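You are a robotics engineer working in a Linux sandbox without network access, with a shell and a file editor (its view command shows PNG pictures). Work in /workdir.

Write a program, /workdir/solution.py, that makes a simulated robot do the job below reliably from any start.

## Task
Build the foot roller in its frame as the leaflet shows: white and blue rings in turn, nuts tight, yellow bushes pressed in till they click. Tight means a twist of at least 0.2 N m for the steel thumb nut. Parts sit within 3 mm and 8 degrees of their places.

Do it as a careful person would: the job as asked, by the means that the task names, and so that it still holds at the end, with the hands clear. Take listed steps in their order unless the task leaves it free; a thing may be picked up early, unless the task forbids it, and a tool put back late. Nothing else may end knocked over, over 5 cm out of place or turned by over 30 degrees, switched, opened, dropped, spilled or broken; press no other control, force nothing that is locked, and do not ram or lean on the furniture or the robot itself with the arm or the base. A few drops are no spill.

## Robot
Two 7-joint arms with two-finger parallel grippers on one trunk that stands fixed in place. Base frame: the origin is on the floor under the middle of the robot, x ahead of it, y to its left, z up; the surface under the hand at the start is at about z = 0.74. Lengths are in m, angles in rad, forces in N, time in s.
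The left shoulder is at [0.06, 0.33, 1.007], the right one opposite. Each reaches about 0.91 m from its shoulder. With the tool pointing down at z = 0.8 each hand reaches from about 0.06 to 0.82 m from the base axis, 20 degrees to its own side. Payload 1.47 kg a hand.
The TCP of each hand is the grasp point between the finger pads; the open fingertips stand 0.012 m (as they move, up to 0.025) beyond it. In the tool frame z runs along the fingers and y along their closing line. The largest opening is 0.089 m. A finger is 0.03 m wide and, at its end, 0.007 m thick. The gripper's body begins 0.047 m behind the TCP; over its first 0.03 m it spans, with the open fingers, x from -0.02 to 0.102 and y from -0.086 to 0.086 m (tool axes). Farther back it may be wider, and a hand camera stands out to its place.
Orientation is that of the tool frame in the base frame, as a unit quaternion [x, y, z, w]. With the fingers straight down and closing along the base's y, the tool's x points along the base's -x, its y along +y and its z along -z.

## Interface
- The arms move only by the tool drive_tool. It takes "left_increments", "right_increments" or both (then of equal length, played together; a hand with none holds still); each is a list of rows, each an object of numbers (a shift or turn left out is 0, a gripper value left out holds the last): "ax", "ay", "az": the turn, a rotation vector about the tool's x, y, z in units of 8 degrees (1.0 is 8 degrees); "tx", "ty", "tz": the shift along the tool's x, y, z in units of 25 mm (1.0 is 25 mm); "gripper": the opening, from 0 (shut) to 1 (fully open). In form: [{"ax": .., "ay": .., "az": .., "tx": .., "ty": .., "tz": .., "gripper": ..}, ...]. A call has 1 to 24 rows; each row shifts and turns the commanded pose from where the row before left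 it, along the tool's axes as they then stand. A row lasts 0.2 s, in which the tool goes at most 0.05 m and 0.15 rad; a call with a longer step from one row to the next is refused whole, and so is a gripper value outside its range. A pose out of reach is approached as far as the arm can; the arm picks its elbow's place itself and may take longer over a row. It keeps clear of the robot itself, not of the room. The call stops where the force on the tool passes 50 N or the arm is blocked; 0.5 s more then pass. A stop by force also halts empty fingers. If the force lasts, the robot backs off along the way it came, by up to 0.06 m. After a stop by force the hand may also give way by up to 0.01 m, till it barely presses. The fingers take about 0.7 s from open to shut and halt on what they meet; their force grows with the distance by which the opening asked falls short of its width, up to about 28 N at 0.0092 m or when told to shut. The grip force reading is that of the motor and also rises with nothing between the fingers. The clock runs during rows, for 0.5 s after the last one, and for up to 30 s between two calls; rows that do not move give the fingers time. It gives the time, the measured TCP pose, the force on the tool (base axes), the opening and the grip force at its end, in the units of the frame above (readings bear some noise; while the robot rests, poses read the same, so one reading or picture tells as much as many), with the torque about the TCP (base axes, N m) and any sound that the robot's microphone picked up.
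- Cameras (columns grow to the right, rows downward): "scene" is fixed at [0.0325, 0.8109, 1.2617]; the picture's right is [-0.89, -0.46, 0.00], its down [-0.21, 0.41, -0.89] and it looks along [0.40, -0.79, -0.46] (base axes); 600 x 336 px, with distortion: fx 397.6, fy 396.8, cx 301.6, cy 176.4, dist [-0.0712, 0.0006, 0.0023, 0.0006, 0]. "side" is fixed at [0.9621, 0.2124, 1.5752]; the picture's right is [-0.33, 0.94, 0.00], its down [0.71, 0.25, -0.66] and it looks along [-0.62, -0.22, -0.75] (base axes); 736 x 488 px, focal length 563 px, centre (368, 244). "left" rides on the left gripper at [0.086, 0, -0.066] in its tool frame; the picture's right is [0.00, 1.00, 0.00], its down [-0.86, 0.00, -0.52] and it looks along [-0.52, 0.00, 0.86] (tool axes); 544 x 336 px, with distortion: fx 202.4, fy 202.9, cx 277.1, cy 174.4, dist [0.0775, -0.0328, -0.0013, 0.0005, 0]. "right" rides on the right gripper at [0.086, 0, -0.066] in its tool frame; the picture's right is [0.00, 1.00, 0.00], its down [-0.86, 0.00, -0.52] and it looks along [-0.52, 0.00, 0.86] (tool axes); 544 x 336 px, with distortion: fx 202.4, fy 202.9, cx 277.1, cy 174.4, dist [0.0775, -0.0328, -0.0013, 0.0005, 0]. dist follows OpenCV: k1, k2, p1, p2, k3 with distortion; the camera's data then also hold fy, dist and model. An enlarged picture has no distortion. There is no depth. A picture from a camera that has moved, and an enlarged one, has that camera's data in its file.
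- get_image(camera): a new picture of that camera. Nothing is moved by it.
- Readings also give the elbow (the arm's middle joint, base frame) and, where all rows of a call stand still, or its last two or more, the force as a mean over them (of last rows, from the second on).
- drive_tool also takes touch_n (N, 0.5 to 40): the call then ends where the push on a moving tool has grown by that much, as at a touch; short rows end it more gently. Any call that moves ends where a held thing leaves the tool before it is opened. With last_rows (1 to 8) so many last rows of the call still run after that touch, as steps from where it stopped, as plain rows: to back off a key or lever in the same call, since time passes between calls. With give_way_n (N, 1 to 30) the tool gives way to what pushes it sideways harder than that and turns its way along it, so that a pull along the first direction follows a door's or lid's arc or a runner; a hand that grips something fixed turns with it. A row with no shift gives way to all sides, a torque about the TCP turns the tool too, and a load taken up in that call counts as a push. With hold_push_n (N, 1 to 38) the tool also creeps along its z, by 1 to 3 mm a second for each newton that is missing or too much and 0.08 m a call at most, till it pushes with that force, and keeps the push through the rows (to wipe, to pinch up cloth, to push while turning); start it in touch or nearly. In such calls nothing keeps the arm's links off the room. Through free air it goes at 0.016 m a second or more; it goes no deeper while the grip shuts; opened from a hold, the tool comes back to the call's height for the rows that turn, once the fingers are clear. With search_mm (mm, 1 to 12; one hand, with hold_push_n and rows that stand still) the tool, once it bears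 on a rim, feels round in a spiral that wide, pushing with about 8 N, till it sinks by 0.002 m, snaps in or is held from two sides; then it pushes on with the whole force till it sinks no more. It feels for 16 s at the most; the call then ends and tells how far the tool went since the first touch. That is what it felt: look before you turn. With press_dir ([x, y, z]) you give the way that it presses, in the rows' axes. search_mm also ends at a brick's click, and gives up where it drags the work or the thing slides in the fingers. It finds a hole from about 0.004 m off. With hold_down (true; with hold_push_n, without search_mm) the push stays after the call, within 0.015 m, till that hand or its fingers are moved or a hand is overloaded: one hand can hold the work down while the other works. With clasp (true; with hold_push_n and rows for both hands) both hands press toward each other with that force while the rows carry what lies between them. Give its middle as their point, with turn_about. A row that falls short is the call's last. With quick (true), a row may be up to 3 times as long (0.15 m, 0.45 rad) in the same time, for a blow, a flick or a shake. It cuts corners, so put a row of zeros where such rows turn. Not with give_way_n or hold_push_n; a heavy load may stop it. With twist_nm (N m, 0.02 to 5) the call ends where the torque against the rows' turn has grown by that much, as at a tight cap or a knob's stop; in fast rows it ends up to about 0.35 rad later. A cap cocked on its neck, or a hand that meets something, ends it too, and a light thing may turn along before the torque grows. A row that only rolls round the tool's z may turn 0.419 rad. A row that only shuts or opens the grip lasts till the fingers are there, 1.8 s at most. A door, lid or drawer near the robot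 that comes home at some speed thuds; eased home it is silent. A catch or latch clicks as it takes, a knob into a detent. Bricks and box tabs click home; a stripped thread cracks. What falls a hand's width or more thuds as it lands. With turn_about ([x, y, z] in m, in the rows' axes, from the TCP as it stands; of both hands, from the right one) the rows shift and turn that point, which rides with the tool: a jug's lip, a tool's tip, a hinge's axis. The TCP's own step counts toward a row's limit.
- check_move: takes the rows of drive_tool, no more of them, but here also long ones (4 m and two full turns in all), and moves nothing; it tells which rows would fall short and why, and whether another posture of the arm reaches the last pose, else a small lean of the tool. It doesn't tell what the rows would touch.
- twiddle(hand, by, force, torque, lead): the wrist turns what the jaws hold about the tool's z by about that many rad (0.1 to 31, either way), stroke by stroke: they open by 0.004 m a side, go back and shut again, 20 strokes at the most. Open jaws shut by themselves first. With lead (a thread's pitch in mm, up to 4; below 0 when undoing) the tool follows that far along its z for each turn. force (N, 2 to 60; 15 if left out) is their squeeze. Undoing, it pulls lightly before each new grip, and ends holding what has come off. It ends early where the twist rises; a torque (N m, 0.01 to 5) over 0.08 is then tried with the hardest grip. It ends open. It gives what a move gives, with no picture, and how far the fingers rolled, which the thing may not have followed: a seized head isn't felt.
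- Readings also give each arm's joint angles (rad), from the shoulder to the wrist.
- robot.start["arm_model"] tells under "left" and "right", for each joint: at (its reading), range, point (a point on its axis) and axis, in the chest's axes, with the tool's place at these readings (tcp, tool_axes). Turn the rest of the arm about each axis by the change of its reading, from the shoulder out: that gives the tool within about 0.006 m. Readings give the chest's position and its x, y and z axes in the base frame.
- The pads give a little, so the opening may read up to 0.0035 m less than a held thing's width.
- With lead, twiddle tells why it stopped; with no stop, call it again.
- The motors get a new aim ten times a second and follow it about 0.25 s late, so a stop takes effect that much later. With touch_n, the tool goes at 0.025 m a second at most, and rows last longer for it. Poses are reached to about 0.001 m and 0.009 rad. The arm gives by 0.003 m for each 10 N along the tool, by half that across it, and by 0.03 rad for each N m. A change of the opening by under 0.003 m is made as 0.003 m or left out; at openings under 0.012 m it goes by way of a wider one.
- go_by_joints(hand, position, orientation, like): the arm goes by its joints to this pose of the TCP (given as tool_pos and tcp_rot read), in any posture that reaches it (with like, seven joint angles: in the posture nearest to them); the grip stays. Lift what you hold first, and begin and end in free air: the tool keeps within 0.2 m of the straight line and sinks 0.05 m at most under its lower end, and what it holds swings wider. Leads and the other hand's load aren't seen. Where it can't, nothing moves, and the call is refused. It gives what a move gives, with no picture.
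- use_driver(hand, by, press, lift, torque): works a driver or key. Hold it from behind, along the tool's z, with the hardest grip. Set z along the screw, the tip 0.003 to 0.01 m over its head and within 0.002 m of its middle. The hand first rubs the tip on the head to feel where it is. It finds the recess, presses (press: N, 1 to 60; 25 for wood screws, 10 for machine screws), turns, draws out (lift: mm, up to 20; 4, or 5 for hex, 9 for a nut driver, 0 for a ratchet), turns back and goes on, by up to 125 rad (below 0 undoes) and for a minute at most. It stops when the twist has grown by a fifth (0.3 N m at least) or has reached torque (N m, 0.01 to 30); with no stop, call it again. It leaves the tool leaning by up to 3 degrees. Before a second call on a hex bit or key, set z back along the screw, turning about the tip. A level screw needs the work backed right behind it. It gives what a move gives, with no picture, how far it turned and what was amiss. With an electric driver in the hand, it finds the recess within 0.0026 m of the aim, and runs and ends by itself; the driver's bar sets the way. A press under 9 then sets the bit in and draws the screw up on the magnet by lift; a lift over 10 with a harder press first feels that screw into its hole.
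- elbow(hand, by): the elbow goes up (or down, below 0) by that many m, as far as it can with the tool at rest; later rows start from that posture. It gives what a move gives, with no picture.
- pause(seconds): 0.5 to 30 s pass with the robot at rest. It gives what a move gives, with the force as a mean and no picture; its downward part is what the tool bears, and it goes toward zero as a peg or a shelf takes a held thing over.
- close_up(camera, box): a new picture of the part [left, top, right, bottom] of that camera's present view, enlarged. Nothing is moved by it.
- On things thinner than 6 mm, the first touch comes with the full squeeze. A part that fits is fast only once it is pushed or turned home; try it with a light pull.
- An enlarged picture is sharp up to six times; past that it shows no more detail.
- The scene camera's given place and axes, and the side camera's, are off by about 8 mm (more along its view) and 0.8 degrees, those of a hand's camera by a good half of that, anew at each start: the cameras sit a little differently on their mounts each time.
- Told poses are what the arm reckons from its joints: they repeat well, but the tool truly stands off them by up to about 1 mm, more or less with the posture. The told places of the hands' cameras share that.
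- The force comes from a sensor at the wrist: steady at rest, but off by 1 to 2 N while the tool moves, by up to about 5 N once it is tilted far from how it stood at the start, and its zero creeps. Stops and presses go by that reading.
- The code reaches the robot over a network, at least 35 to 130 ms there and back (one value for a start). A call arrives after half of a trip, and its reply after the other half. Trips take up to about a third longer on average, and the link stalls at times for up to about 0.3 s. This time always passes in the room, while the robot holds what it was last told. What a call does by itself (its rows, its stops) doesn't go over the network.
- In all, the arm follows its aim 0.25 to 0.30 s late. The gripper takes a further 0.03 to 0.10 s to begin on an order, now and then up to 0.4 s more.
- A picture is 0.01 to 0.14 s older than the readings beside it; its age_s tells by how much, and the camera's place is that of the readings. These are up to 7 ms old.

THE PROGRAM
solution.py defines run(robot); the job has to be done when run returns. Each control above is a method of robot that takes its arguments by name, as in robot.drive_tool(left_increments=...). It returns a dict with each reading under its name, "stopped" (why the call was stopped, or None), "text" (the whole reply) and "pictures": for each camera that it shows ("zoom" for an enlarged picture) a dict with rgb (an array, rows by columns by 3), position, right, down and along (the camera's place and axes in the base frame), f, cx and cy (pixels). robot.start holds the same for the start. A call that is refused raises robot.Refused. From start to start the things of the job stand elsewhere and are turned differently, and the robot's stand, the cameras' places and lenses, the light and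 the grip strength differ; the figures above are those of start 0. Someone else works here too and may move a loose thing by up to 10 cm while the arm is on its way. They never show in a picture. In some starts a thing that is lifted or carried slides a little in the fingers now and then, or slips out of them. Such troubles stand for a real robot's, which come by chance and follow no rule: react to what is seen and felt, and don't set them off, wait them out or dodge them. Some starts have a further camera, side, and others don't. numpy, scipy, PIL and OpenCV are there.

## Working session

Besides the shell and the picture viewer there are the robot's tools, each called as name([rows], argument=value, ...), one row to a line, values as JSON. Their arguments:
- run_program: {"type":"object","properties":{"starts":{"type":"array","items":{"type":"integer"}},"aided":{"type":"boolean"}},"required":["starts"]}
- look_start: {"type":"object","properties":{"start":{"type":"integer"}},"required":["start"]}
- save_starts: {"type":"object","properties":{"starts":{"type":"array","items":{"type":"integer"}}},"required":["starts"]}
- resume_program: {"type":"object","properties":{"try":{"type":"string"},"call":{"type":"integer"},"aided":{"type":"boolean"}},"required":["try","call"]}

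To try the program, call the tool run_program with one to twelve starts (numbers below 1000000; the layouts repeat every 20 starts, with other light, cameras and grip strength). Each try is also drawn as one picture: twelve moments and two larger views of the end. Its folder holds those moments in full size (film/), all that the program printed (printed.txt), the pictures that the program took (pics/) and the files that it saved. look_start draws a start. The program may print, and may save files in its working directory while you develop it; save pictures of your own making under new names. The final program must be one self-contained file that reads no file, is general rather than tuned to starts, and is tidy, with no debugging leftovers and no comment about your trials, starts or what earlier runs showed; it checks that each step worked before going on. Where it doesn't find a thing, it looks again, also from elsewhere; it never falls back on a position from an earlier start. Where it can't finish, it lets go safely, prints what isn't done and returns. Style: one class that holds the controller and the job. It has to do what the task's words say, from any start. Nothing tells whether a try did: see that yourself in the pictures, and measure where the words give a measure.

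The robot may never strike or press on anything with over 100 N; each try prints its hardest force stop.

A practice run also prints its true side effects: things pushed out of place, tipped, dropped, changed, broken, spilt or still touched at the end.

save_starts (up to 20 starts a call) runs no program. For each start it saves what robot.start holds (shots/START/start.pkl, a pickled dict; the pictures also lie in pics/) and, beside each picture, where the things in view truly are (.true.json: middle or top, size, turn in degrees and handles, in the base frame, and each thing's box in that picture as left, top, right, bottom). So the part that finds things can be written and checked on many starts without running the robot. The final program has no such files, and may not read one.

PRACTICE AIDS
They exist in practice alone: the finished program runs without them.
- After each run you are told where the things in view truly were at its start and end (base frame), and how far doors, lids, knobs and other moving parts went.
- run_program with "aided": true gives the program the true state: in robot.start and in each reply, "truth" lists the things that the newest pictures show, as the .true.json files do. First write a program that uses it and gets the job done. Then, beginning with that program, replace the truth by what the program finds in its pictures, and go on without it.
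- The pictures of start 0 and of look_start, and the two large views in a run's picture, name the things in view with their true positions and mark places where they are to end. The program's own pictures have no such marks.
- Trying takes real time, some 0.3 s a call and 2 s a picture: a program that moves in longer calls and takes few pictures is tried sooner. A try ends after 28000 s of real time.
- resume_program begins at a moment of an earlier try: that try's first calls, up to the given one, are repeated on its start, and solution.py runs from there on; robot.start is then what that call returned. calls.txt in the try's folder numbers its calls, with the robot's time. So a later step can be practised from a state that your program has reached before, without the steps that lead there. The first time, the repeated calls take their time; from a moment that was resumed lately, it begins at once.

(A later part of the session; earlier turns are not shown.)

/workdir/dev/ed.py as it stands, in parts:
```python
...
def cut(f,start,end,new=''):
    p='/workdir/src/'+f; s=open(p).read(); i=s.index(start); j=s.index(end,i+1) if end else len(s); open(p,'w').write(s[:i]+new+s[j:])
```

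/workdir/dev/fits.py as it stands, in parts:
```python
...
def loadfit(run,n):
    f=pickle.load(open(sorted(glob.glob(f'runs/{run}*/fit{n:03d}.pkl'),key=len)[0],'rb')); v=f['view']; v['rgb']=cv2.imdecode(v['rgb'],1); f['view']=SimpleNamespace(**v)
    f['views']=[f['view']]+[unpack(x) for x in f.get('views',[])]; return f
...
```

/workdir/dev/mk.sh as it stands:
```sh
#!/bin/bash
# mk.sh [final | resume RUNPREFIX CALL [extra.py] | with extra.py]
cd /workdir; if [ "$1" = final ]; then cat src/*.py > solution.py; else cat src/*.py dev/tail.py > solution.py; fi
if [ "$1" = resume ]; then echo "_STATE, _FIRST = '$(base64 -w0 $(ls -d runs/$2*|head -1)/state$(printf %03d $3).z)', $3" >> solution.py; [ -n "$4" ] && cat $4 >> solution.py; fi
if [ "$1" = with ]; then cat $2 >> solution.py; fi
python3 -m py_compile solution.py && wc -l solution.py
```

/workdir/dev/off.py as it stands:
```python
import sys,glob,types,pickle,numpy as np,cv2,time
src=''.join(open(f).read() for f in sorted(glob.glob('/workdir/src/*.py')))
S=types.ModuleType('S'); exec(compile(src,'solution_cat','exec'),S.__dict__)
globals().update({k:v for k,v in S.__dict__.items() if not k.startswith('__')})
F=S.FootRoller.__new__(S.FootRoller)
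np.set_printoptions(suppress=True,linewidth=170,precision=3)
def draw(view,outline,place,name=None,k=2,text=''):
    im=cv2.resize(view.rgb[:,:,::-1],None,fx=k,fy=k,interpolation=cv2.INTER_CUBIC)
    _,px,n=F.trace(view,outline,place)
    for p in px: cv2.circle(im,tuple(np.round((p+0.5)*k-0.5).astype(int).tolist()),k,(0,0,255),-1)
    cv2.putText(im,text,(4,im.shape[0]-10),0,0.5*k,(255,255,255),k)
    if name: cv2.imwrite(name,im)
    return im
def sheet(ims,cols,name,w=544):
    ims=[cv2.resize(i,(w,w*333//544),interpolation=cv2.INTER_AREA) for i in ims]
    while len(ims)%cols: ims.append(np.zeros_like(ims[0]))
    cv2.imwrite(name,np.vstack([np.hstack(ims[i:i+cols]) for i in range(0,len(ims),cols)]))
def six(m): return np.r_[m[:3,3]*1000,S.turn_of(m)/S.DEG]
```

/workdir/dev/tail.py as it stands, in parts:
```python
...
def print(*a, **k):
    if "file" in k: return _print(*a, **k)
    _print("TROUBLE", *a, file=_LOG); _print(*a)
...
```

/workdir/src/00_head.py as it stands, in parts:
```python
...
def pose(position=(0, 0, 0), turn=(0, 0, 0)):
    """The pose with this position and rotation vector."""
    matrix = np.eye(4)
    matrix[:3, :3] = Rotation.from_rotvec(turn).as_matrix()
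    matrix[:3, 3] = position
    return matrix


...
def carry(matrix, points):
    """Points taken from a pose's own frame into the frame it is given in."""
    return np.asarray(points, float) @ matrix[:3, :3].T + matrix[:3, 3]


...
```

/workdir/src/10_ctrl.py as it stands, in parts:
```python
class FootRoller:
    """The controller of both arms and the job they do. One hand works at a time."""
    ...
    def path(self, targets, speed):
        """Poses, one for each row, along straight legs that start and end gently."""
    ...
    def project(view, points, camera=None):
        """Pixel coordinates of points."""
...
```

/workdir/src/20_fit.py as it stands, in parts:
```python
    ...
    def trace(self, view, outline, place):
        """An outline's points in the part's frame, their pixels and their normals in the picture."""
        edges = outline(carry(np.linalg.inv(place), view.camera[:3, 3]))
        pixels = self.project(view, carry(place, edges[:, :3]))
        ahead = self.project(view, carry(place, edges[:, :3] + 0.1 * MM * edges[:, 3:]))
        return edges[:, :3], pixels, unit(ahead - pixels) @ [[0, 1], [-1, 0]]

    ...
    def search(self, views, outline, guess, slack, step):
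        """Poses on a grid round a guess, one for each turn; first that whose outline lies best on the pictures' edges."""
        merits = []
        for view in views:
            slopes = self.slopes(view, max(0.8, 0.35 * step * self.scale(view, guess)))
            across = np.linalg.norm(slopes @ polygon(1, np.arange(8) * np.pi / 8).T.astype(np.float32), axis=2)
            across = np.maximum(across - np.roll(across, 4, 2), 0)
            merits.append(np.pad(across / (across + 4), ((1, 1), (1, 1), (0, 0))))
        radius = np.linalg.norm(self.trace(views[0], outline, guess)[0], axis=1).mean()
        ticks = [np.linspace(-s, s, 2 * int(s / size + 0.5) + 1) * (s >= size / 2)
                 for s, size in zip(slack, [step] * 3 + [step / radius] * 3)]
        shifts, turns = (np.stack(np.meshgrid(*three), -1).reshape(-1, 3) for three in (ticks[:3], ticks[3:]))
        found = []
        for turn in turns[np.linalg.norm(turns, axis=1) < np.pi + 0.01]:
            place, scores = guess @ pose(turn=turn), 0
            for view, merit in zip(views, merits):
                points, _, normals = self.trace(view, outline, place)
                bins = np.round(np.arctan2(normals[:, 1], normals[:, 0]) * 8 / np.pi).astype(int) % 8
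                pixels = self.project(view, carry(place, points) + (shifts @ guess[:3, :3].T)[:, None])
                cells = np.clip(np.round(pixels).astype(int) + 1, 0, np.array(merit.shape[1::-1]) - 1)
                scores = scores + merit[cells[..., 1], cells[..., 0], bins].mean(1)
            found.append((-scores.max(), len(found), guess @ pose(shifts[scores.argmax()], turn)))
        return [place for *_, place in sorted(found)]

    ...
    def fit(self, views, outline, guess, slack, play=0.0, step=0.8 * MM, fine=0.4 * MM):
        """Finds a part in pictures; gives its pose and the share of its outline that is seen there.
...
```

```bash
cd /workdir; cat src/40_plan.py src/50_handle.py
```

```text
    # ------------------------------------------------------------------ planning grips

    def depth_in_clutter(self):
        """For each cell, how far it lies inside the leaflet, the bins or unseen ground behind the jig."""
        free = cv2.morphologyEx(self.mat.astype(np.uint8), cv2.MORPH_CLOSE, np.ones((33, 33), np.uint8))
        return distance_transform_edt((free == 0) & (MAP_X[:, None] > self.frame[0, 3] + 0.1)) * CELL

    def obstacles(self, without=None):
        """Points in everything that the gripper must not touch."""
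        frame, floor = self.frame, self.frame[2, 3]
        points = [column(frame @ pose((x, side * y, 0)), half, floor + top) for x, y, *half, top in RELIEF for side in (-1, 1)]
        if self.stand is not None:
            points.append(column(self.stand, STAND_HALF, TABLE_Z + STAND_TOP))
        points += [column(frame @ part.pose, part.kind.half, floor + part.pose[2, 3]) for part in self.fitted]
        points += [column(thing.pose, thing.kind.half, thing.pose[2, 3]) for thing in self.things if thing is not without]
        depth = self.depth_in_clutter()[::3, ::3]
        rows, cols = np.nonzero((depth > 0) & (depth < 0.08))
        return np.vstack(points + [np.column_stack([MAP_X[3 * rows], MAP_Y[3 * cols], TABLE_Z + depth[rows, cols] / 0.3])])

    @staticmethod
    def room(target, gap, points, load=None):
        """How far the gripper at a pose, and a part that it carries, stay from the points."""
        local, boxes = carry(np.linalg.inv(target), points), gripper_boxes(gap)
        if load:
            corners = carry(load.pose, [(*xy, z) for xy in rectangle(*load.kind.half) for z in (0, -load.kind.height)])
            boxes = np.vstack([boxes, np.column_stack([corners.min(0), corners.max(0)]).ravel()])
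        local[:, 1] = np.abs(local[:, 1])
        local = local[(local[:, 1] < 0.12) & (np.abs(local[:, 0]) < 0.13), None]
        outside = np.maximum(boxes[:, ::2] - local, local - boxes[:, 1::2])
        return np.min(np.linalg.norm(outside.clip(0), axis=2) + outside.max(2).clip(None, 0), initial=0.03)

    def way_is_free(self, target, points):
        """Whether the hand can carry its part straight to a pose."""
        rooms = (self.room(place, self.held.kind.width, points, self.held) for place in [self.aim] + self.path([target], 0.15))
        least = min(next(rooms) - MM, 10 * MM)
        return self.reaches(self.hand, target) and all(room > least for room in rooms)

    @staticmethod
    def grip_pose(kind, lean=0.0):
        """The tool's pose in the frame of the part that it grips."""
        hold = kind.hold + max(15 * MM * abs(np.sin(lean)) - 2 * MM, 0)
        return hand_pose((0, 0, hold - kind.height), 0, lean) @ pose((-10 * MM * np.sin(lean), 0, -fingertip(kind.width)))

    def seat_turn(self, hand, kind, seat):
        """The seat, turned so that the jaws can close across the frame, or None if the hand cannot serve it."""
        options = []
        for turn in np.arange(0, 2 * np.pi - 0.01, kind.period):
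            place = seat @ upright((0, 0, 0), turn)
            target = place @ self.grip_pose(kind)
            askew = abs(wrap(yaw_of(place) - yaw_of(self.frame) - np.pi / 2, np.pi))
            if self.reaches(hand, target):
                options.append((4 * askew + abs(self.wrist_angle(hand, target)), len(options), place))
        return min(options)[2] if options else None

    def plan_grip(self, thing, seat):
        """Chooses the hand, the side of the part and the lean with which there is room to take it."""
        kind, points, options = thing.kind, self.obstacles(thing), []
        serves = {hand: self.seat_turn(hand, kind, seat) is not None for hand in SIDE}
        for lean in (0, 0.15, -0.15, 0.3, -0.3, 0.45, 0.6):
            for turn in np.arange(0, 2 * np.pi - 0.01, kind.period):
                place = thing.pose @ upright((0, 0, 0), turn)
                target = place @ self.grip_pose(kind, lean)
                hands = [hand for hand in SIDE if self.reaches(hand, target)]
                room = self.room(target, kind.width + SPARE_GAP, points) if hands else 0
                for hand in hands:
                    cost = (-min(room, 12 * MM) / (4 * MM) + 10 * (room < 3 * MM) + 3 * (lean != 0 or not serves[hand])
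                            + 2 * abs(lean) + 0.5 * (hand != self.hand) + 0.3 * abs(self.wrist_angle(hand, target) + 0.5)
                            + 4 * (kind is SHAFT) * abs(wrap(yaw_of(place) - yaw_of(self.stand) - np.pi / 2, np.pi))
                            + 10 * max(-SIDE[hand] * (place[1, 3] - self.frame[1, 3]), 0))
                    options.append(SimpleNamespace(cost=cost, room=room, hand=hand, place=place, lean=lean,
                                                   direct=lean == 0 and serves[hand]))
            if any(option.direct and option.room > 6 * MM for option in options):
                break
        best = min(options, key=lambda option: option.cost, default=None)
        return best if best and best.room > -3 * MM else None

    def bare_spots(self, points):
        """Spots on the bare mat where the held part could lie, and the room that it would have there."""
        kind = self.held.kind
        taken = cv2.morphologyEx(self.mat.astype(np.uint8), cv2.MORPH_CLOSE, np.ones((9, 9), np.uint8)) == 0
        taken[self.cell(points)] = True
        clear = distance_transform_edt(~taken)[::8, ::8] * CELL - kind.half.mean()
        rows, cols = np.nonzero(clear > 10 * MM)
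        heights = np.full(len(rows), self.frame[2, 3] - FRAME_Z + kind.height)
        return np.column_stack([MAP_X[8 * rows], MAP_Y[8 * cols], heights]), clear[rows, cols]

    def free_place(self, hand):
        """A pose on the bare mat for the held part, from which a hand can take it with upright fingers."""
        kind, points, now = self.held.kind, self.obstacles(), self.tool() @ self.held.pose
        spots, clear = self.bare_spots(points)
        for spot in spots[np.argsort(np.linalg.norm(spots - now[:3, 3], axis=1) - 8 * np.minimum(clear, 0.05))]:
            if self.reaches(hand, hand_pose(spot, self.bearing(hand, spot) + np.pi)):
                for turn in (0, 1, -1, 2, -2, 3):
                    place = upright(spot, yaw_of(now) + turn)
                    target = place @ np.linalg.inv(self.held.pose)
                    if (self.reaches(self.hand, target)
                            and self.room(shifted(target, 5 * MM * UP), kind.width + SPARE_GAP, points, self.held) > 10 * MM):
                        return place
        raise RuntimeError(f"there is no free place for the {kind.name}")

    # ------------------------------------------------------------------ taking and putting down

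    def forget(self, place):
        self.things = [thing for thing in self.things if distance(thing.pose, place) >= 22 * MM]

    def search_bench(self, turn):
        for hand in sorted(SIDE, key=lambda hand: hand != self.hand):
            self.use(hand)
            self.survey(SURVEY + ((0.15, 0.25), (-0.15, 0.2)), turn)

    def locate(self, kind, near):
        """Finds a loose part of this kind, the nearest to a pose first, and measures it from close by."""
        for turn in (None, 0.0, 0.9, -0.9):
            if turn is not None:
                self.search_bench(turn)
            false, clutter = [], self.depth_in_clutter()

            def nearest(place):
                return min((thing for thing in self.things
                            if thing.kind is kind and not clutter[self.cell(thing.pose[:3, 3])]
                            and all(distance(thing.pose, other) > 20 * MM for other in false)),
                           key=lambda thing: distance(thing.pose, place), default=None)

            while (known := nearest(near)) is not None:
                self.use_near(known.pose[:3, 3])
                self.look_from_over(known.pose[:3, 3])
                thing = nearest(known.pose)
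                if thing is None or distance(thing.pose, known.pose) > 40 * MM:
                    continue
                spin = {PLATE.name: 8 * DEG, BUSH.name: 0}.get(kind.name, kind.period / 2)
                seen = self.sight(kind.outline, thing.pose, (8 * MM, 8 * MM, 0, 0, 0, spin), (0, 0, 1.5 * MM, 0, 0, 0))
                if seen.share > 0.5:
                    thing.pose, thing.score = seen.pose, 2.0
                    return thing
                false.append(thing.pose)
                self.forget(thing.pose)
        self.things = [thing for thing in self.things if thing.kind is not kind]
        self.note_astray(near)
        raise RuntimeError(f"no {kind.name} lies flat on the bench")

    def pinch(self, kind, least, most):
        """Shuts the fingers; opens them again if what they meet is not as wide as expected."""
        before = self.reading("finger_gap")
        self.grip(0)
        if not least < self.reading("finger_gap") < most:
            self.grip(before)
            raise RuntimeError(f"the fingers did not close on the {kind.name}")

    def close_on(self, kind, place, lean=0.0):
        """Looks once more from just above a part and grips it."""
        grip = self.grip_pose(kind, lean)
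        self.travel(shifted(place @ grip, (kind.height - kind.hold + 22 * MM) * UP), kind.width + SPARE_GAP, rest=2)
        spin = 0 if kind in (BUSH, SHAFT) else 3 * DEG
        seen = self.sight(kind.outline, place, (4 * MM, 4 * MM, 0, 0, 0, spin), (0, 0, 1.5 * MM, 0, 0, 0))
        if seen.share < 0.45:
            raise RuntimeError(f"the {kind.name} is no longer where it was")
        target = shifted(seen.pose @ grip, (place[2, 3] - seen.pose[2, 3]) * UP)
        self.move(shifted(target, (kind.height - kind.hold + 6 * MM) * UP), rest=0)
        self.note_astray(seen.pose)
        if self.feel(target, 6):
            raise RuntimeError(f"the fingers met something at the {kind.name}")
        self.pinch(kind, kind.width - 4 * MM, kind.width + 4 * MM)
        self.note_grip(kind, grip, seen.pose)

    def take(self, thing, plan):
        self.use(plan.hand)
        self.close_on(thing.kind, plan.place, plan.lean)
        self.forget(thing.pose)
        self.move(shifted(self.aim, 35 * MM * UP), speed=0.08)

    def check_held(self):
        """Measures how the part lies in the fingers now: as it was, slid along them, or slid and tipped."""
        kind = self.held.kind
        if abs(self.reading("finger_gap") - kind.width) > 6 * MM:
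            self.lose_hold()
        spin, slide = (0 if kind in (BUSH, SHAFT) else 0.05), (45 if kind is SHAFT else 14) * MM
        roll = 0.06 if kind is WHITE else 0.01
        view = self.zoom(kind.outline, self.tool() @ self.held.pose, 9 * MM)
        best = None
        for slack, tip in (((2 * MM, MM, 2 * MM, 0, 0, 0), 0.01), ((3 * MM, MM, slide, 0, 0, 0), 0.02),
                           ((10 * MM, MM, slide, 0, 0.2, 0), 0.05)):
            seen = self.fit([view], kind.outline, view.tool @ self.held.pose, slack, (0, 0, 0, roll, tip, spin), MM)
            if best is None or seen.share > best.share + 0.05:
                best = seen
            if best.share > 0.68:
                break
        if best.share < 0.5:
            raise RuntimeError(f"the {kind.name} does not lie in the fingers as it should")
        self.held.pose = np.linalg.inv(view.tool) @ best.pose

    def let_go(self, lift=0.06, height=TRAVEL_Z):
        """Opens the fingers a little and lifts the hand off the part."""
        self.grip(self.held.kind.width + SPARE_GAP)
        self.note_astray(self.tool())
        self.move(self.raised(shifted(self.tool(), lift * UP), height), rest=2)

    def bring(self, target):
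        """Carries the part low over the bench as near to a high pose as there is bare mat, then up and over."""
        points = self.obstacles()
        spots, clear = self.bare_spots(points)
        to_go = np.hypot(*(spots - target[:3, 3])[:, :2].T)
        costs = to_go + 0.2 * np.linalg.norm(spots - self.aim[:3, 3], axis=1) - 1.5 * np.minimum(clear, 0.03)
        for spot in [spots[index] for index in np.argsort(costs) if to_go[index] < distance(self.aim, target)][:60]:
            low = shifted(target, np.array([*spot[:2], self.aim[2, 3]]) - target[:3, 3])
            if self.held.kind is not SHAFT and self.way_is_free(low, points):
                self.move(low, rest=0)
                break
        self.travel(target, rest=2)

    def put_down(self, hand):
        """Puts a shaft back into its stand, and any other part on the mat where a hand can take it."""
        kind = self.held.kind
        place = self.held.source if kind is SHAFT else self.free_place(hand)
        target = place @ np.linalg.inv(self.held.pose)
        over = shifted(target, 35 * MM * UP)
        if self.way_is_free(over, self.obstacles()):
            self.move(over)
        else:
            self.travel(over)
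        self.feel(shifted(target, -3 * MM * UP), 3)
        self.let_go()
        self.things.append(SimpleNamespace(kind=kind, pose=place, score=0.8))
        return place

    def fetch(self, kind, place):
        """Gets a part into a hand that can bring it to its place in the frame, by way of the mat if need be."""
        near, seat = self.frame, self.frame @ place
        if kind is SHAFT:
            self.use("left" if place[1, 3] > 0 else "right")
        for _ in range(3):
            thing = self.locate_shaft(seat) if kind is SHAFT else self.locate(kind, near)
            plan = self.plan_grip(thing, seat)
            if plan is not None:
                self.take(thing, plan)
                if plan.direct:
                    return
                hands = [hand for hand in (self.hand, OTHER[self.hand]) if self.seat_turn(hand, kind, seat) is not None]
                near = self.put_down((hands or [self.hand])[0])
            elif kind.solid:
                near = self.stand_up(kind, thing.pose @ pose(-kind.waist * UP))
        raise RuntimeError(f"the {kind.name} could not be gripped upright")

    def locate_shaft(self, seat):
        """Measures the shaft in the stand that is nearest to a seat."""
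        for thing in sorted((thing for thing in self.things if thing.kind is SHAFT), key=lambda thing: distance(thing.pose, seat)):
            self.travel(self.drawn_in(hand_pose((*thing.pose[:2, 3], TRAVEL_Z), SIDE[self.hand] * np.pi / 2)), FULL_GAP, rest=2)
            seen = self.sight(shaft_outline, thing.pose, (20 * MM, 20 * MM, 0, 0, 0, 0), (0, 0, MM, 0, 0, 0))
            if seen.share > 0.5:
                thing.pose = seen.pose
                return thing
        raise RuntimeError("no shaft was found")
```

```bash
cd /workdir; cat src/55_rescue.py src/60_job.py
```

```text
    # ------------------------------------------------------------------ fallen parts

    def circle_round(self, point):
        """Takes the camera to four sides of a point, on the arm nearer to it; yields a wide view from each."""
        self.use_near(point)
        rise = max(TRAVEL_Z - point[2], 0.13)
        for way in polygon(0.5 * (rise + 0.1), np.arange(4) * np.pi / 2):
            spot = point + (*way, 0)
            spot[0] = min(spot[0], max(point[0], self.frame[0, 3] + 0.12))
            yield self.look_from_over(spot, point[2] + rise, 0.45).view

    def suspects(self, kind, views, known, near):
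        """Spots where the views show a kind's colour that no known thing accounts for, the likeliest first."""
        cells = np.stack(np.meshgrid(MAP_X, MAP_Y, indexing="ij"), -1)
        bench = cv2.morphologyEx(self.mat.astype(np.uint8), cv2.MORPH_CLOSE, np.ones((51, 51), np.uint8)) > 0
        on_bench = self.share_in(bench & (self.depth_in_clutter() == 0), 8 * MM) > 0.99
        for thing in known:
            on_bench &= np.linalg.norm(cells - thing.pose[:2, 3], axis=2) > thing.kind.half[1] + 3 * MM
        on_frame = np.all(np.abs((cells - self.frame[:2, 3]) @ self.frame[:2, :2]) < PLATE.half[::-1] + 5 * MM, 2)
        found = []
        for level, area in ((TABLE_Z + 12 * MM, on_bench), (self.frame[2, 3] + PLATE_TOP + 10 * MM, on_frame)):
            charts = [self.chart(view, level) for view in views]
            votes = sum(getattr(chart, kind.colour) for chart in charts) / np.maximum(sum(chart.seen for chart in charts), 2)
            scores = cv2.GaussianBlur(self.share_in(votes * area, 11 * MM), (0, 0), 2)
            for row, col in np.argwhere((scores > 0.2) & (scores == maximum_filter(scores, 15))):
                spot = (*cells[row, col], level)
                found.append((distance(pose(spot), near) + 0.3 * self.on_fixture(spot) - scores[row, col], spot))
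        return [np.array(spot) for _, spot in sorted(found) if not self.in_line_with_spindle(spot)]

    def clearance(self, kind, waist):
        """How far the lowest point of a part in any pose stands over the bench."""
        underside = kind.solid(carry(np.linalg.inv(waist), waist[:3, 3] - UP))
        return carry(waist, underside[:, :3])[:, 2].min() - self.frame[2, 3] + FRAME_Z

    def examine(self, kind, spot):
        """Measures from four sides how a part lies near a spot; gives the pose of its waist, or None."""
        guess = pose(spot + 3 * MM * UP)
        views = [self.zoom(kind.solid, guess, 25 * MM) for _ in self.circle_round(spot)]
        places = self.search(views, kind.solid, guess, (15 * MM, 15 * MM, 12 * MM, np.pi, np.pi, 0), 3 * MM)
        by_tilt = {round(tilt_of(place) / 0.8): place for place in places[::-1] if self.clearance(kind, place) > -5 * MM}
        fits = [self.fit(views, kind.solid, place, (3 * MM, 3 * MM, 3 * MM, 0.2, 0.2, 0), step=1.2 * MM, fine=MM)
                for place in by_tilt.values()]
        fits = [seen for seen in fits if self.clearance(kind, seen.pose) > -3.5 * MM]
        best = max(fits, key=lambda seen: seen.share, default=None)
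        if best is None or best.share < (0.38 if kind in RINGS else 0.45) or self.in_line_with_spindle(best.pose[:3, 3]):
            return None
        return best.pose @ pose(turn=(np.pi * (kind in RINGS and best.pose[2, 2] < 0), 0, 0))

    def find_fallen(self, kind, near, known):
        """Looks for a part that is not among the known things: round where it fell, then over the whole bench."""
        tried = []
        for centre in (near[:3, 3], *(self.frame[:3, 3] + (0, y, 0) for y in (0.25, -0.25, 0))):
            views = list(self.circle_round(np.array([*centre[:2], TABLE_Z])))
            for spot in self.suspects(kind, views, known, near)[:5]:
                if all(np.linalg.norm(spot - other) > 15 * MM for other in tried):
                    tried.append(spot)
                    if (waist := self.examine(kind, spot)) is not None:
                        return waist
        self.astray = None
        raise RuntimeError(f"the fallen {kind.name} was not found")

    def plan_righting(self, kind, waist):
        """Chooses a grip on a part in any pose, and the lean with which the hand can then stand it up.

        Where there is no room for a grip across the part's rim, it takes any grip that moves it into the open.
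        """
        axis, middle = waist[:3, 2], waist[:3, 3]
        contact = middle + axis * kind.waist * np.linspace(-1, 1, 7)[:, None]
        points = np.vstack([self.obstacles(), column(pose(middle), (0.1, 0.11), self.frame[2, 3] - FRAME_Z)])
        points, options = points[np.linalg.norm(points - middle, axis=1) < 0.3], []
        for yaw, lean in product(np.arctan2(axis[1], axis[0]) + np.arange(24) * 15 * DEG, (-0.5, -0.25, 0, 0.25, 0.45, 0.85)):
            centred, askew = hand_pose(middle, yaw, lean), abs(axis[:2] @ polygon(1, yaw + np.pi / 2))
            width = 2 * kind.half[1] * np.sqrt(1 - askew ** 2) + kind.height * askew
            turn = np.arctan2(axis @ centred[:3, 0], -axis @ centred[:3, 2])
            turn = wrap(turn - 0.3, np.pi) + 0.3 if kind in RINGS else turn
            righted = np.clip(turn, -0.5, 1.0) if askew < 0.3 else 0.0
            effort = (6 * abs(turn - righted) + askew if askew < 0.3 else 25 - 3 * askew) + 0.3 * abs(lean) + 2 * (lean > 0.5)
            for aside, bite in product(np.arange(-12, 13, 4) * MM, np.array([-3, -1, 1, 3, 5, 7]) * MM):
                offset = pose((aside, 0, bite - fingertip(width)))
                target, grip = centred @ offset, hand_pose((0, 0, 0), 0, righted) @ offset
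                x, _, z = carry(np.linalg.inv(target), contact).T
                cover = np.minimum(15 * MM - np.abs(x), fingertip(width) - z).clip(0, 5 * MM).mean()
                if cover > 1.5 * MM and self.reaches(self.hand, target):
                    room = self.room(target, width + SPARE_GAP, points)
                    corners = carry(grip, [(x, 0, fingertip(width)) for x in (-15 * MM, 15 * MM)])
                    fall = max(kind.waist - kind.height - corners[:, 2].min(), 0)
                    if room > 1.5 * MM:
                        options.append(SimpleNamespace(cost=effort + (fall / 10 - min(room, 5 * MM) / 3 - cover / 2) / MM,
                                                       target=target, width=width, grip=shifted(grip, (fall - kind.waist) * UP)))
        return min(options, key=lambda option: option.cost, default=None)

    def rescue(self, kind):
        """Finds the part that has gone astray and sees to it that it lies flat on the open mat."""
        for _ in range(6):
            waist = self.find_fallen(kind, self.astray.pose, self.astray.others)
            if tilt_of(waist) < 13 * DEG and self.clearance(kind, waist) < 3 * MM and not self.on_fixture(waist[:3, 3], kind.half[1]):
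                place = upright((*waist[:2, 3], self.frame[2, 3] - FRAME_Z + kind.height))
                self.forget(place)
                self.things.append(SimpleNamespace(kind=kind, pose=place, score=2.0))
                self.astray = None
                return
            self.stand_up(kind, waist)
        raise RuntimeError(f"the {kind.name} does not stay upright")

    def stand_up(self, kind, waist):
        """Takes a fallen part and puts it on the mat as nearly upright as one grip allows."""
        self.forget(waist)
        plan = self.plan_righting(kind, waist)
        if plan is None:
            self.use(OTHER[self.hand])
            plan = self.plan_righting(kind, waist)
        if plan is None:
            raise RuntimeError(f"there is no room to grip the {kind.name}")
        self.travel(shifted(plan.target, 50 * MM * UP), plan.width + SPARE_GAP)
        if self.feel(plan.target, 5):
            self.move(shifted(self.tool(), 2 * MM * UP))
        self.pinch(kind, kind.height - 8 * MM, plan.width + 5 * MM)
        self.note_grip(kind, plan.grip, waist)
        self.move(shifted(self.aim, 35 * MM * UP), speed=0.08)
        self.untwist()
        return self.put_down(self.hand)

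    # ------------------------------------------------------------------ putting parts in

    def height_over(self, seat):
        """How far the held part stands over its seat."""
        return (self.tool() @ self.held.pose)[2, 3] - seat[2, 3]

    def tool_for(self, seat, height=0.0):
        """The tool's pose that holds the part at a height over its seat."""
        return shifted(seat, height * UP) @ np.linalg.inv(self.held.pose)

    def entry(self, kind, seat):
        """The height over its seat at which a part stands just clear of what it goes onto."""
        if kind is SHAFT:
            return 60 * MM
        return self.frame[2, 3] + STUD_TOP + 5 * MM + kind.height - seat[2, 3]

    def line_up(self, seat):
        """Brings the held part over its seat, allowing for how it lies in the fingers."""
        height = self.entry(self.held.kind, seat)
        self.bring(self.tool_for(seat, height))
        for _ in range(3):
            self.check_held()
            miss = np.linalg.inv(self.aim) @ self.tool_for(seat, height)
            self.move(self.tool_for(seat, height), rest=2)
            if np.linalg.norm(miss[:3, 3]) < 4 * MM and np.linalg.norm(turn_of(miss)) < 2 * DEG:
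                return

    def lower(self, seat, spare):
        """Lowers the held part to within spare of its seat; on a rim it feels for the way in."""
        self.feel(self.tool_for(seat, -3 * MM), 10)
        if self.height_over(seat) > spare:
            self.play([self.aim] * 2, hold_push_n=10, search_mm=4)
        if self.height_over(seat) > spare:
            raise RuntimeError(f"the {self.held.kind.name} did not go in")

    def set_down(self, seat):
        self.lower(seat, 4 * MM)
        self.let_go()

    def thread_ring(self, seat):
        """Takes a ring down over the shaft's hexagon, turning it if it catches, as far as the palm allows."""
        kind = self.held.kind
        for turn in (0, 12, -12, 24, -24):
            turned = seat @ upright((0, 0, 0), turn * DEG)
            if turn:
                self.move(self.tool_for(turned, self.height_over(seat) + 5 * MM))
            self.feel(self.raised(self.tool_for(turned, -2 * MM), self.frame[2, 3] + STUD_TOP + 4 * MM - PALM), 6)
            if seat[2, 3] + self.height_over(seat) - kind.height < self.frame[2, 3] + HEX_TOP - 8 * MM:
                return self.let_go()
        raise RuntimeError(f"the {kind.name} did not go onto the shaft")

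    def screw_nut(self, seat):
        """Runs a nut down its stud till the twist at the wrist tells that it is tight."""
        self.lower(seat, 9 * MM)
        for _ in range(5):
            self.state = self.robot.twiddle(hand=self.hand, by=31, force=15, torque=NUT_TWIST, lead=NUT_PITCH / MM)
            self.aim, stopped = self.tool(), self.state["stopped"] or ""
            if stopped or self.height_over(seat) < -2.5 * MM:
                break
        self.let_go()
        told = re.search(r"([\d.]+) N m", stopped)
        twist = NUT_TWIST if "torque asked" in stopped else float(told[1]) if told else 0.0
        if twist < LEAST_TWIST:
            raise RuntimeError(f"the thumb nut did not come tight: {stopped or 'it turns freely'}")

    def press_bush(self, seat):
        """Sets a bush into the plate, then presses on its flange with the fingertips till it clicks."""
        self.lower(seat, 7 * MM)
        self.let_go(20 * MM, 0)
        on_flange = seat @ hand_pose((0, 0, fingertip(PRESS_GAP)), 0)
        self.move(shifted(on_flange, 14 * MM * UP), gap=PRESS_GAP, speed=0.05, rest=3)
        self.feel(on_flange, 4)
        self.play([self.aim] * 10, hold_push_n=PRESS_FORCE)
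        self.move(shifted(on_flange, 70 * MM * UP), gap=BUSH.width + SPARE_GAP, rest=2)
        if self.clicks <= sum(part.kind is BUSH for part in self.fitted):
            raise RuntimeError("the yellow bush did not click")

    def seat(self, part):
        return self.seat_turn(self.hand, part.kind, self.frame @ part.pose)

    def on_spindle(self, part):
        """The pose of a part that is seen on its seat or caught above it, or None."""
        kind = part.kind
        if self.seat(part) is None:
            self.use(OTHER[self.hand])
        seat = self.seat(part)
        over = self.raised(shifted(seat @ self.grip_pose(kind), 60 * MM * UP))
        if distance(over, self.aim) > 5 * MM or not -15 * MM < self.aim[2, 3] - over[2, 3] < 30 * MM:
            self.travel(over, kind.width + SPARE_GAP, rest=2)
        if kind is SHAFT:
            foot = shifted(seat, -COLLAR_FOOT * UP)
            seen = self.sight(standing_shaft_outline, foot, (MM, MM, MM, 0.04, 0.04, 0), step=0.5 * MM)
            return seat if seen.share > 0.55 else None
        spin = 0 if kind is BUSH else 2 * DEG if kind is PLATE else kind.period / 2
        caught = (self.entry(kind, seat) - 5 * MM) / 2
        for height, slack in ((0, 2 * MM), (caught, caught)):
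            seen = self.sight(kind.outline, shifted(seat, height * UP), (2 * MM, 2 * MM, slack, 0, 0, spin),
                              (0, 0, 0, 0.01, 0.01, 0), MM)
            if seen.share > (0.38 if kind in RINGS else 0.5):
                return seen.pose
        return None

    def sits(self, found, part):
        return found is not None and abs(found[2, 3] - (self.frame @ part.pose)[2, 3]) < 3 * MM

    def attempt(self, part):
        """Takes a part from wherever it is now to its seat, and checks that it is there."""
        kind = part.kind
        found = self.on_spindle(part) if self.astray else None
        if found is None:
            if self.astray and kind.solid:
                self.rescue(kind)
            if self.held is None:
                self.fetch(kind, part.pose)
            self.line_up(self.seat(part))
        elif kind in (NUT, BUSH) or not self.sits(found, part):
            self.close_on(kind, found)
        if self.held is not None:
            put_in = {WHITE.name: self.thread_ring, BLUE.name: self.thread_ring,
                      NUT.name: self.screw_nut, BUSH.name: self.press_bush}.get(kind.name, self.set_down)
            put_in(self.seat(part))
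            found = self.on_spindle(part)
        if not self.sits(found, part):
            raise RuntimeError(f"the {kind.name} is not on its seat")
        self.astray = None
        self.fitted.append(part)

    def back_off(self):
        """Lifts the hand clear after a mishap. An empty one looks round; a grip that keeps failing is given up."""
        self.aim = self.tool()
        if self.held:
            self.held.mishaps += 1
            self.play(self.path([shifted(self.aim, 40 * MM * UP)], 0.1))
        self.untwist()
        if self.held is None:
            self.move(self.raised(self.aim))
            self.grip(FULL_GAP)
            if self.hand in self.frames:
                self.look_round()
        elif self.held.mishaps > 1:
            self.put_down(self.hand)

    def persist(self, step, *arguments):
        """Does a step of the job; after a mishap it backs off and goes on from how things stand then."""
        for tries in range(1, TRIES + 1):
            try:
                if tries > 1:
                    self.back_off()
                return step(*arguments)
            except (RuntimeError, self.robot.Refused) as trouble:
                if tries == TRIES:
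                    raise
                print(f"Trying again: {trouble}.")

    # ------------------------------------------------------------------ the job

    def prepare(self):
        """Finds the frame, calibrates both hands' cameras on it, and finds the parts and the shafts' stand."""
        for hand in ("right", "left"):
            if hand not in self.frames:
                self.use(hand)
                self.calibrate(self.frames["right"] if self.frames else self.find_frame())
                self.survey(SURVEY)
        if self.stand is None:
            self.search_bench(0.9)
        if self.stand is None:
            raise RuntimeError("the shafts' stand was not found")
        for end in (-1, 1):
            place = self.stand @ upright((0, end * STAND_PITCH, STORED_SHAFT_TOP), np.pi / 2)
            self.things.append(SimpleNamespace(kind=SHAFT, pose=place, score=2.0))

    def withdraw(self):
        """Puts down what the hand still holds and takes it clear of the work."""
        if self.held:
            self.put_down(self.hand)
        self.park()

    def build(self):
        """Does the whole job, or as much of it as can be done in order, and tells what is left."""
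        parts = leaflet()
        try:
            self.persist(self.prepare)
            for part in parts:
                self.persist(self.attempt, part)
        except (RuntimeError, self.robot.Refused) as trouble:
            left = ", ".join(part.kind.name for part in parts[len(self.fitted):])
            print(f"Stopped because {trouble}. Not done: {left}.")
        try:
            self.persist(self.withdraw)
        except (RuntimeError, self.robot.Refused) as trouble:
            print(f"The {self.hand} hand is not clear of the work: {trouble}.")


def run(robot):
    FootRoller(robot).build()
```

```bash
cd /workdir; cat > /tmp/mem.py <<'E'
import sys; sys.path.insert(0,'/workdir/dev')
from fits import *
import resource,time
f=loadfit('023_start21',1)
J=S.FootRoller.__new__(S.FootRoller); J.hand='right'; J.mount_error={'right':np.eye(4)}
t=time.process_time()
r=J.fit([f['view']],S.frame_outline,f['guess'],*f['args'],**f['kw'])
print(r.share,six(r.pose),time.process_time()-t,resource.getrusage(resource.RUSAGE_SELF).ru_maxrss/1000,'MB')
E
python3 /tmp/mem.py; head -20 dev/fits.py
```

```text
1.0 [549.816 -44.851 746.147   0.155   0.047  -0.033] 4.786204679 789.232 MB
from off import *
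def loadfit(run,n):
    f=pickle.load(open(sorted(glob.glob(f'runs/{run}*/fit{n:03d}.pkl'),key=len)[0],'rb')); v=f['view']; v['rgb']=cv2.imdecode(v['rgb'],1); f['view']=SimpleNamespace(**v)
    f['views']=[f['view']]+[unpack(x) for x in f.get('views',[])]; return f
def unpack(v): return SimpleNamespace(**dict(v,rgb=cv2.imdecode(v['rgb'],1)))
KINDS={k.name:k for k in (SHAFT,WHITE,BLUE,PLATE,NUT,BUSH)}
def outl(f): return getattr(S,f['outline'],None) or KINDS[f['outline'][:-8]].solid
if __name__=='__main__':
    run=sys.argv[1]; ims=[]; redo='redo' in sys.argv
    for n in [int(a) for a in sys.argv[2:] if a.isdigit()]:
        f=loadfit(run,n); o=outl(f)
        if redo:
            r=F.fit(f['views'],o,f['guess'],*f['args'],**f['kw']); f['pose']=r.pose; f['share']=r.share; print(n,round(r.share,2),six(np.linalg.inv(f['guess'])@r.pose))
        im=draw(f['view'],o,f['pose'])[::-1,::-1].copy(); cv2.putText(im,f"{n} {f['who']} {f['share']:.2f}",(5,40),0,1.2,(0,255,255),2); ims.append(im)
    sheet(ims,min(3,len(ims)),'dev/t1.png')
```

```bash
cd /workdir; python3 dev/st.py 023 400; grep -n -B14 -A12 "met something" runs/023_start21/log.txt | cut -c1-260
```

```text
023_start20 calls 5 t 14 | 
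023_start21 calls 402 t 1051 | 2blue:put_down | 11white:put_down | 12plate:#290 !Trying again: the fingers met something at the top plate. | 12plate:f71 on_sp l 0.22 [1.8,-0.3,0.6,-0.1,1.2,-0.9] | 12plate:f72 on_sp l 0.24 [1.7,1.0,-15.0,0.1,-1.4,-0.7]
023_start22 calls 417 t 1115 | 4blue:#123 !Trying again: the blue ring has slipped out of the fingers. | 4blue:f35 on_sp r 0.13 [2.5,-0.8,1.7,0.1,0.0,20.8] | 4blue:f36 on_sp r 0.16 [4.1,1.6,-53.2,0.2,0.0,21.5] | 4blue:rescue | 6blue:f52 close r 0.0 [1.3,-0.2,0.1,0.0,0.0,0.2] | 6blue:#189 !Trying again: the blue ring is no longer where it was. | 13nut:put_down
023_start23 calls 386 t 1046 | 8blue:f50 close r 0.0 [-0.0,-0.0,0.0,0.0,0.0,0.0] | 8blue:#192 !Trying again: the blue ring is no longer where it was. | 13nut:put_down
023_start25 calls 377 t 1050 | 5white:f40 on_sp l 0.64 [1.0,-0.3,-2.6,-0.3,-0.1,0.1] | 13nut:f72 close r 0.89 [-2.6,0.1,1.8,0.0,0.0,-0.2] | 14nut:f76 close r 0.91 [-2.2,0.1,1.9,0.0,0.0,-0.1] | 14nut:f77 check r 0.97 [2.1,0.2,-0.6,-0.2,0.1,-0.1] | 15bush:put_down
023_start26 calls 387 t 1123 | 15bush:put_down
023_start30 calls 496 t 1290 | 0shaft:f19 check l 0.71 [0.8,0.5,2.5,-0.1,0.6,0.0] | 5white:#147 heard thud | 5white:#147 !Trying again: the white ring has slipped out of the fingers. | 5white:f39 on_sp l 0.09 [2.2,1.5,0.5,0.1,0.1,0.7] | 5white:f40 on_sp l 0.12 [-1.9,-0.5,-36.2,0.2,0.2,-19.5] | 5white:rescue | 8blue:#237 !Trying again: the blue ring has slipped out of the fingers. | 8blue:f61 on_sp r 0.17 [-0.4,2.1,2.5,-0.3,-0.1
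023_start31 calls 384 t 1020 | 5white:f38 close r 0.0 [-0.0,0.0,0.0,0.0,0.0,0.0] | 5white:#136 !Trying again: the white ring is no longer where it was. | 15bush:put_down | 15bush:f83 check r 0.55 [1.1,-0.2,-1.0,0.1,0.4,0.0]
023_start33 calls 5 t 15 | 
023_start37 calls 497 t 1271 | 2blue:put_down | 5white:put_down | 7white:f50 close l 0.02 [4.0,0.0,0.5,0.0,0.0,-0.2] | 7white:#200 !Trying again: the white ring is no longer where it was. | 7white:put_down | 8blue:put_down | 8blue:f61 check r 0.94 [-0.3,-0.4,-3.5,0.0,0.3,0.6] | 12plate:f76 close l 0.48 [-2.3,-0.4,-0.5,0.0,0.0,-0.3] | 14nut:put_down | 14nut:#385 !Trying again: the thumb nut has slipped out of the fingers. | 14nu
023_start44 calls 416 t 1073 | 2blue:f28 on_sp r 0.51 [0.0,0.5,-0.1,-0.0,0.1,-17.8] | 3white:put_down | 3white:f33 check r 0.78 [0.1,-0.1,1.5,4.7,-0.2,-0.1] | 6blue:f47 on_sp r 0.51 [0.0,0.2,-0.3,0.0,0.1,-17.5] | 9white:put_down | 15bush:put_down | 16bush:f90 close l 0.01 [-0.4,0.2,-0.0,0.0,0.0,-0.0] | 16bush:#389 !Trying again: the yellow bush is no longer where it was.
023_start49 calls 5 t 15 | 
308-  #279 drive l t544 r3  p[554.0, -19.4, 924.6] F[-0.4, -0.6, -0.1] M[0.08, -0.06, 0.0] g48.8 q[0.1, 0.6, 0.7, 1.5, -0.4, 1.2, -0.2] 
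309-  #280 drive l t548 r17 {'touch_n': 6} p[554.9, -19.0, 869.8] F[-0.9, -0.4, 2.5] M[0.15, -0.05, 0.0] g48.8 q[0.1, 0.7, 0.7, 1.6, -0.5, 1.1, -0.2] 
310-  #281 drive l t549 r1  p[554.4, -18.8, 868.3] F[-0.5, -0.7, 0.0] M[0.1, -0.08, 0.0] g60.4 q[0.1, 0.7, 0.7, 1.6, -0.5, 1.1, -0.2] 
311-  #282 drive l t551 r6  p[554.2, -19.2, 940.2] F[-0.5, -0.5, -0.1] M[0.07, -0.07, 0.0] g60.4 q[0.1, 0.6, 0.7, 1.5, -0.4, 1.2, -0.2] 
312- fit68 on_spindle white 0.74 d[-0.2, -0.3, -0.1, -0.0, -0.3, -0.2] at[554.8, -19.7, 860.5]
313-ADD 12 top plate 0 call 283
314-  #284 drive l t554 r12  p[353.9, 266.8, 940.9] F[-0.6, -0.6, 0.1] M[0.08, -0.05, 0.06] g88.3 q[-0.2, -0.9, 0.4, 2.9, 0.5, 0.9, -0.4] 
315- things th82(810,72) ye96(388,-370) ye95(482,-356) th95(442,-506) th97(536,-238) to90(398,250)
316- fit69 locate plate 0.72 d[-1.0, -0.2, 0.4, 0.0, 0.0, -1.6] at[398.2, 249.0, 751.4]
317- plan left yaw93 lean0 room30 direct True
318-  #287 drive l t560 r20  p[398.0, 248.6, 797.0] F[-0.4, -0.7, -0.1] M[0.1, -0.07, 0.0] g58.3 q[-0.1, -0.1, 0.3, 2.7, 0.0, 0.5, -1.3] 
319- fit70 close_on plate 0.82 d[-1.1, 0.3, -1.1, 0.0, 0.0, -0.0] at[398.0, 247.9, 750.3]
320-  #289 drive l t561 r1  p[397.6, 248.3, 781.1] F[-0.5, -0.6, 0.1] M[0.08, -0.07, 0.0] g58.3 q[-0.1, -0.0, 0.3, 2.7, 0.0, 0.5, -1.3] 
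321-  #290 drive l t563 r6 {'touch_n': 6} p[398.5, 248.3, 771.8] F[-1.6, -0.3, 2.2] M[0.06, -0.16, 0.0] g58.3 q[-0.1, 0.0, 0.3, 2.7, -0.0, 0.4, -1.3] stopped in row 6 (left hand): the force on the tool changed by as much as was asked; the commanded pose now li
322:TROUBLE Trying again: the fingers met something at the top plate.
323-  #291 drive l t565 r8  p[398.6, 248.0, 939.6] F[-0.6, -0.5, -0.1] M[0.07, -0.09, -0.01] g58.3 q[-0.0, -0.4, 0.2, 2.5, 0.1, 1.0, -1.4] 
324-  #292 drive l t566 r1  p[398.6, 248.0, 939.5] F[-0.6, -0.5, -0.1] M[0.07, -0.08, -0.01] g88.3 q[-0.0, -0.4, 0.2, 2.5, 0.1, 1.0, -1.4] 
325- things th82(810,72) ye96(388,-370) ye95(482,-356) th95(442,-506) th97(536,-238) to200(398,249) to89(416,296)
326-  #294 drive l t570 r14  p[555.0, -49.7, 947.4] F[-0.6, -0.5, -0.3] M[0.06, -0.08, 0.0] g58.3 q[0.3, 0.6, 0.5, 1.3, -0.3, 1.3, -0.8] 
327- fit71 on_spindle plate 0.22 d[1.8, -0.3, 0.6, -0.1, 1.2, -0.9] at[554.7, -47.8, 874.1]
328- fit72 on_spindle plate 0.24 d[1.7, 1.0, -15.0, 0.1, -1.4, -0.7] at[553.4, -47.9, 873.0]
329-  #297 drive l t574 r14  p[352.3, 260.7, 939.4] F[-0.6, -0.5, 0.4] M[0.08, -0.04, 0.05] g88.8 q[-0.0, -0.9, 0.3, 2.9, 0.3, 0.8, -0.2] 
330- things th82(810,72) ye96(388,-370) ye95(482,-356) th95(442,-506) th97(536,-238) to200(398,249) to89(418,298)
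331- fit73 locate plate 0.09 d[-4.1, -8.1, -0.1, 0.0, 0.0, -0.4] at[406.6, 245.4, 751.3]
332-  #300 drive l t577 r6  p[359.1, 303.0, 939.9] F[-0.7, -0.2, 0.2] M[0.03, -0.06, 0.04] g88.8 q[-0.2, -0.9, 0.2, 2.9, 0.3, 0.8, -0.2] 
333- things th82(810,72) ye96(388,-370) ye95(482,-356) th95(442,-506) th97(536,-238) to88(416,298)
334- fit74 locate plate 0.75 d[0.1, -2.8, 0.3, 0.0, 0.0, -2.0] at[418.8, 298.3, 751.3]
```

```bash
cd /workdir; python3 - <<'E'
import sys; sys.path.insert(0,'/workdir/dev'); from ed import *
cut('src/20_fit.py',"            place, scores = guess @ pose(turn=turn), 0\n","            found.append((-scores.max()",
'''            place, scores = guess @ pose(turn=turn), np.zeros(len(shifts))
            for view, merit in zip(views, merits):
                points, _, normals = self.trace(view, outline, place)
                bins = np.round(np.arctan2(normals[:, 1], normals[:, 0]) * 8 / np.pi).astype(int) % 8
                for batch in np.array_split(np.arange(len(shifts)), len(shifts) // 200 + 1):
                    pixels = self.project(view, carry(place, points) + (shifts[batch] @ guess[:3, :3].T)[:, None])
                    cells = np.clip(np.round(pixels).astype(int) + 1, 0, np.array(merit.shape[1::-1]) - 1)
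                    scores[batch] += merit[cells[..., 1], cells[..., 0], bins].mean(1)
''')
E
cat dev/ed.py; sed -n 22,50p src/20_fit.py; dev/mk.sh; python3 /tmp/mem.py
```

```text
def sub(f,a,b):
    p='/workdir/src/'+f; s=open(p).read(); assert s.count(a)==1,(f,s.count(a),a); open(p,'w').write(s.replace(a,b))
def cut(f,start,end,new=''):
    p='/workdir/src/'+f; s=open(p).read(); i=s.index(start); j=s.index(end,i+1) if end else len(s); open(p,'w').write(s[:i]+new+s[j:])

    def search(self, views, outline, guess, slack, step):
        """Poses on a grid round a guess, one for each turn; first that whose outline lies best on the pictures' edges."""
        merits = []
        for view in views:
            slopes = self.slopes(view, max(0.8, 0.35 * step * self.scale(view, guess)))
            across = np.linalg.norm(slopes @ polygon(1, np.arange(8) * np.pi / 8).T.astype(np.float32), axis=2)
            across = np.maximum(across - np.roll(across, 4, 2), 0)
            merits.append(np.pad(across / (across + 4), ((1, 1), (1, 1), (0, 0))))
        radius = np.linalg.norm(self.trace(views[0], outline, guess)[0], axis=1).mean()
        ticks = [np.linspace(-s, s, 2 * int(s / size + 0.5) + 1) * (s >= size / 2)
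                 for s, size in zip(slack, [step] * 3 + [step / radius] * 3)]
        shifts, turns = (np.stack(np.meshgrid(*three), -1).reshape(-1, 3) for three in (ticks[:3], ticks[3:]))
        found = []
        for turn in turns[np.linalg.norm(turns, axis=1) < np.pi + 0.01]:
            place, scores = guess @ pose(turn=turn), 0
            for view, merit in zip(views, merits):
                points, _, normals = self.trace(view, outline, place)
                bins = np.round(np.arctan2(normals[:, 1], normals[:, 0]) * 8 / np.pi).astype(int) % 8
                pixels = self.project(view, carry(place, points) + (shifts @ guess[:3, :3].T)[:, None])
                cells = np.clip(np.round(pixels).astype(int) + 1, 0, np.array(merit.shape[1::-1]) - 1)
                scores = scores + merit[cells[..., 1], cells[..., 0], bins].mean(1)
            found.append((-scores.max(), len(found), guess @ pose(shifts[scores.argmax()], turn)))
        return [place for *_, place in sorted(found)]

    def match(self, view, slopes, outline, place, reach):
        """The picture's edges within reach of an outline, and the share of the outline that lies on one."""
        points, pixels, normals = self.trace(view, outline, place)
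        scale, size = self.scale(view, place), np.array(slopes.shape[1::-1])
1450 solution.py
1.0 [549.816 -44.851 746.147   0.155   0.047  -0.033] 3.9656869560000003 789.032 MBTraceback (most recent call last):
  File "<stdin>", line 2, in <module>
  File "/workdir/dev/ed.py", line 4, in cut
    p='/workdir/src/'+f; s=open(p).read(); i=s.index(start); j=s.index(end,i+1) if end else len(s); open(p,'w').write(s[:i]+new+s[j:])
                           ~~~~^^^
FileNotFoundError: [Errno 2] No such file or directory: '/workdir/src/src/20_fit.py'
```

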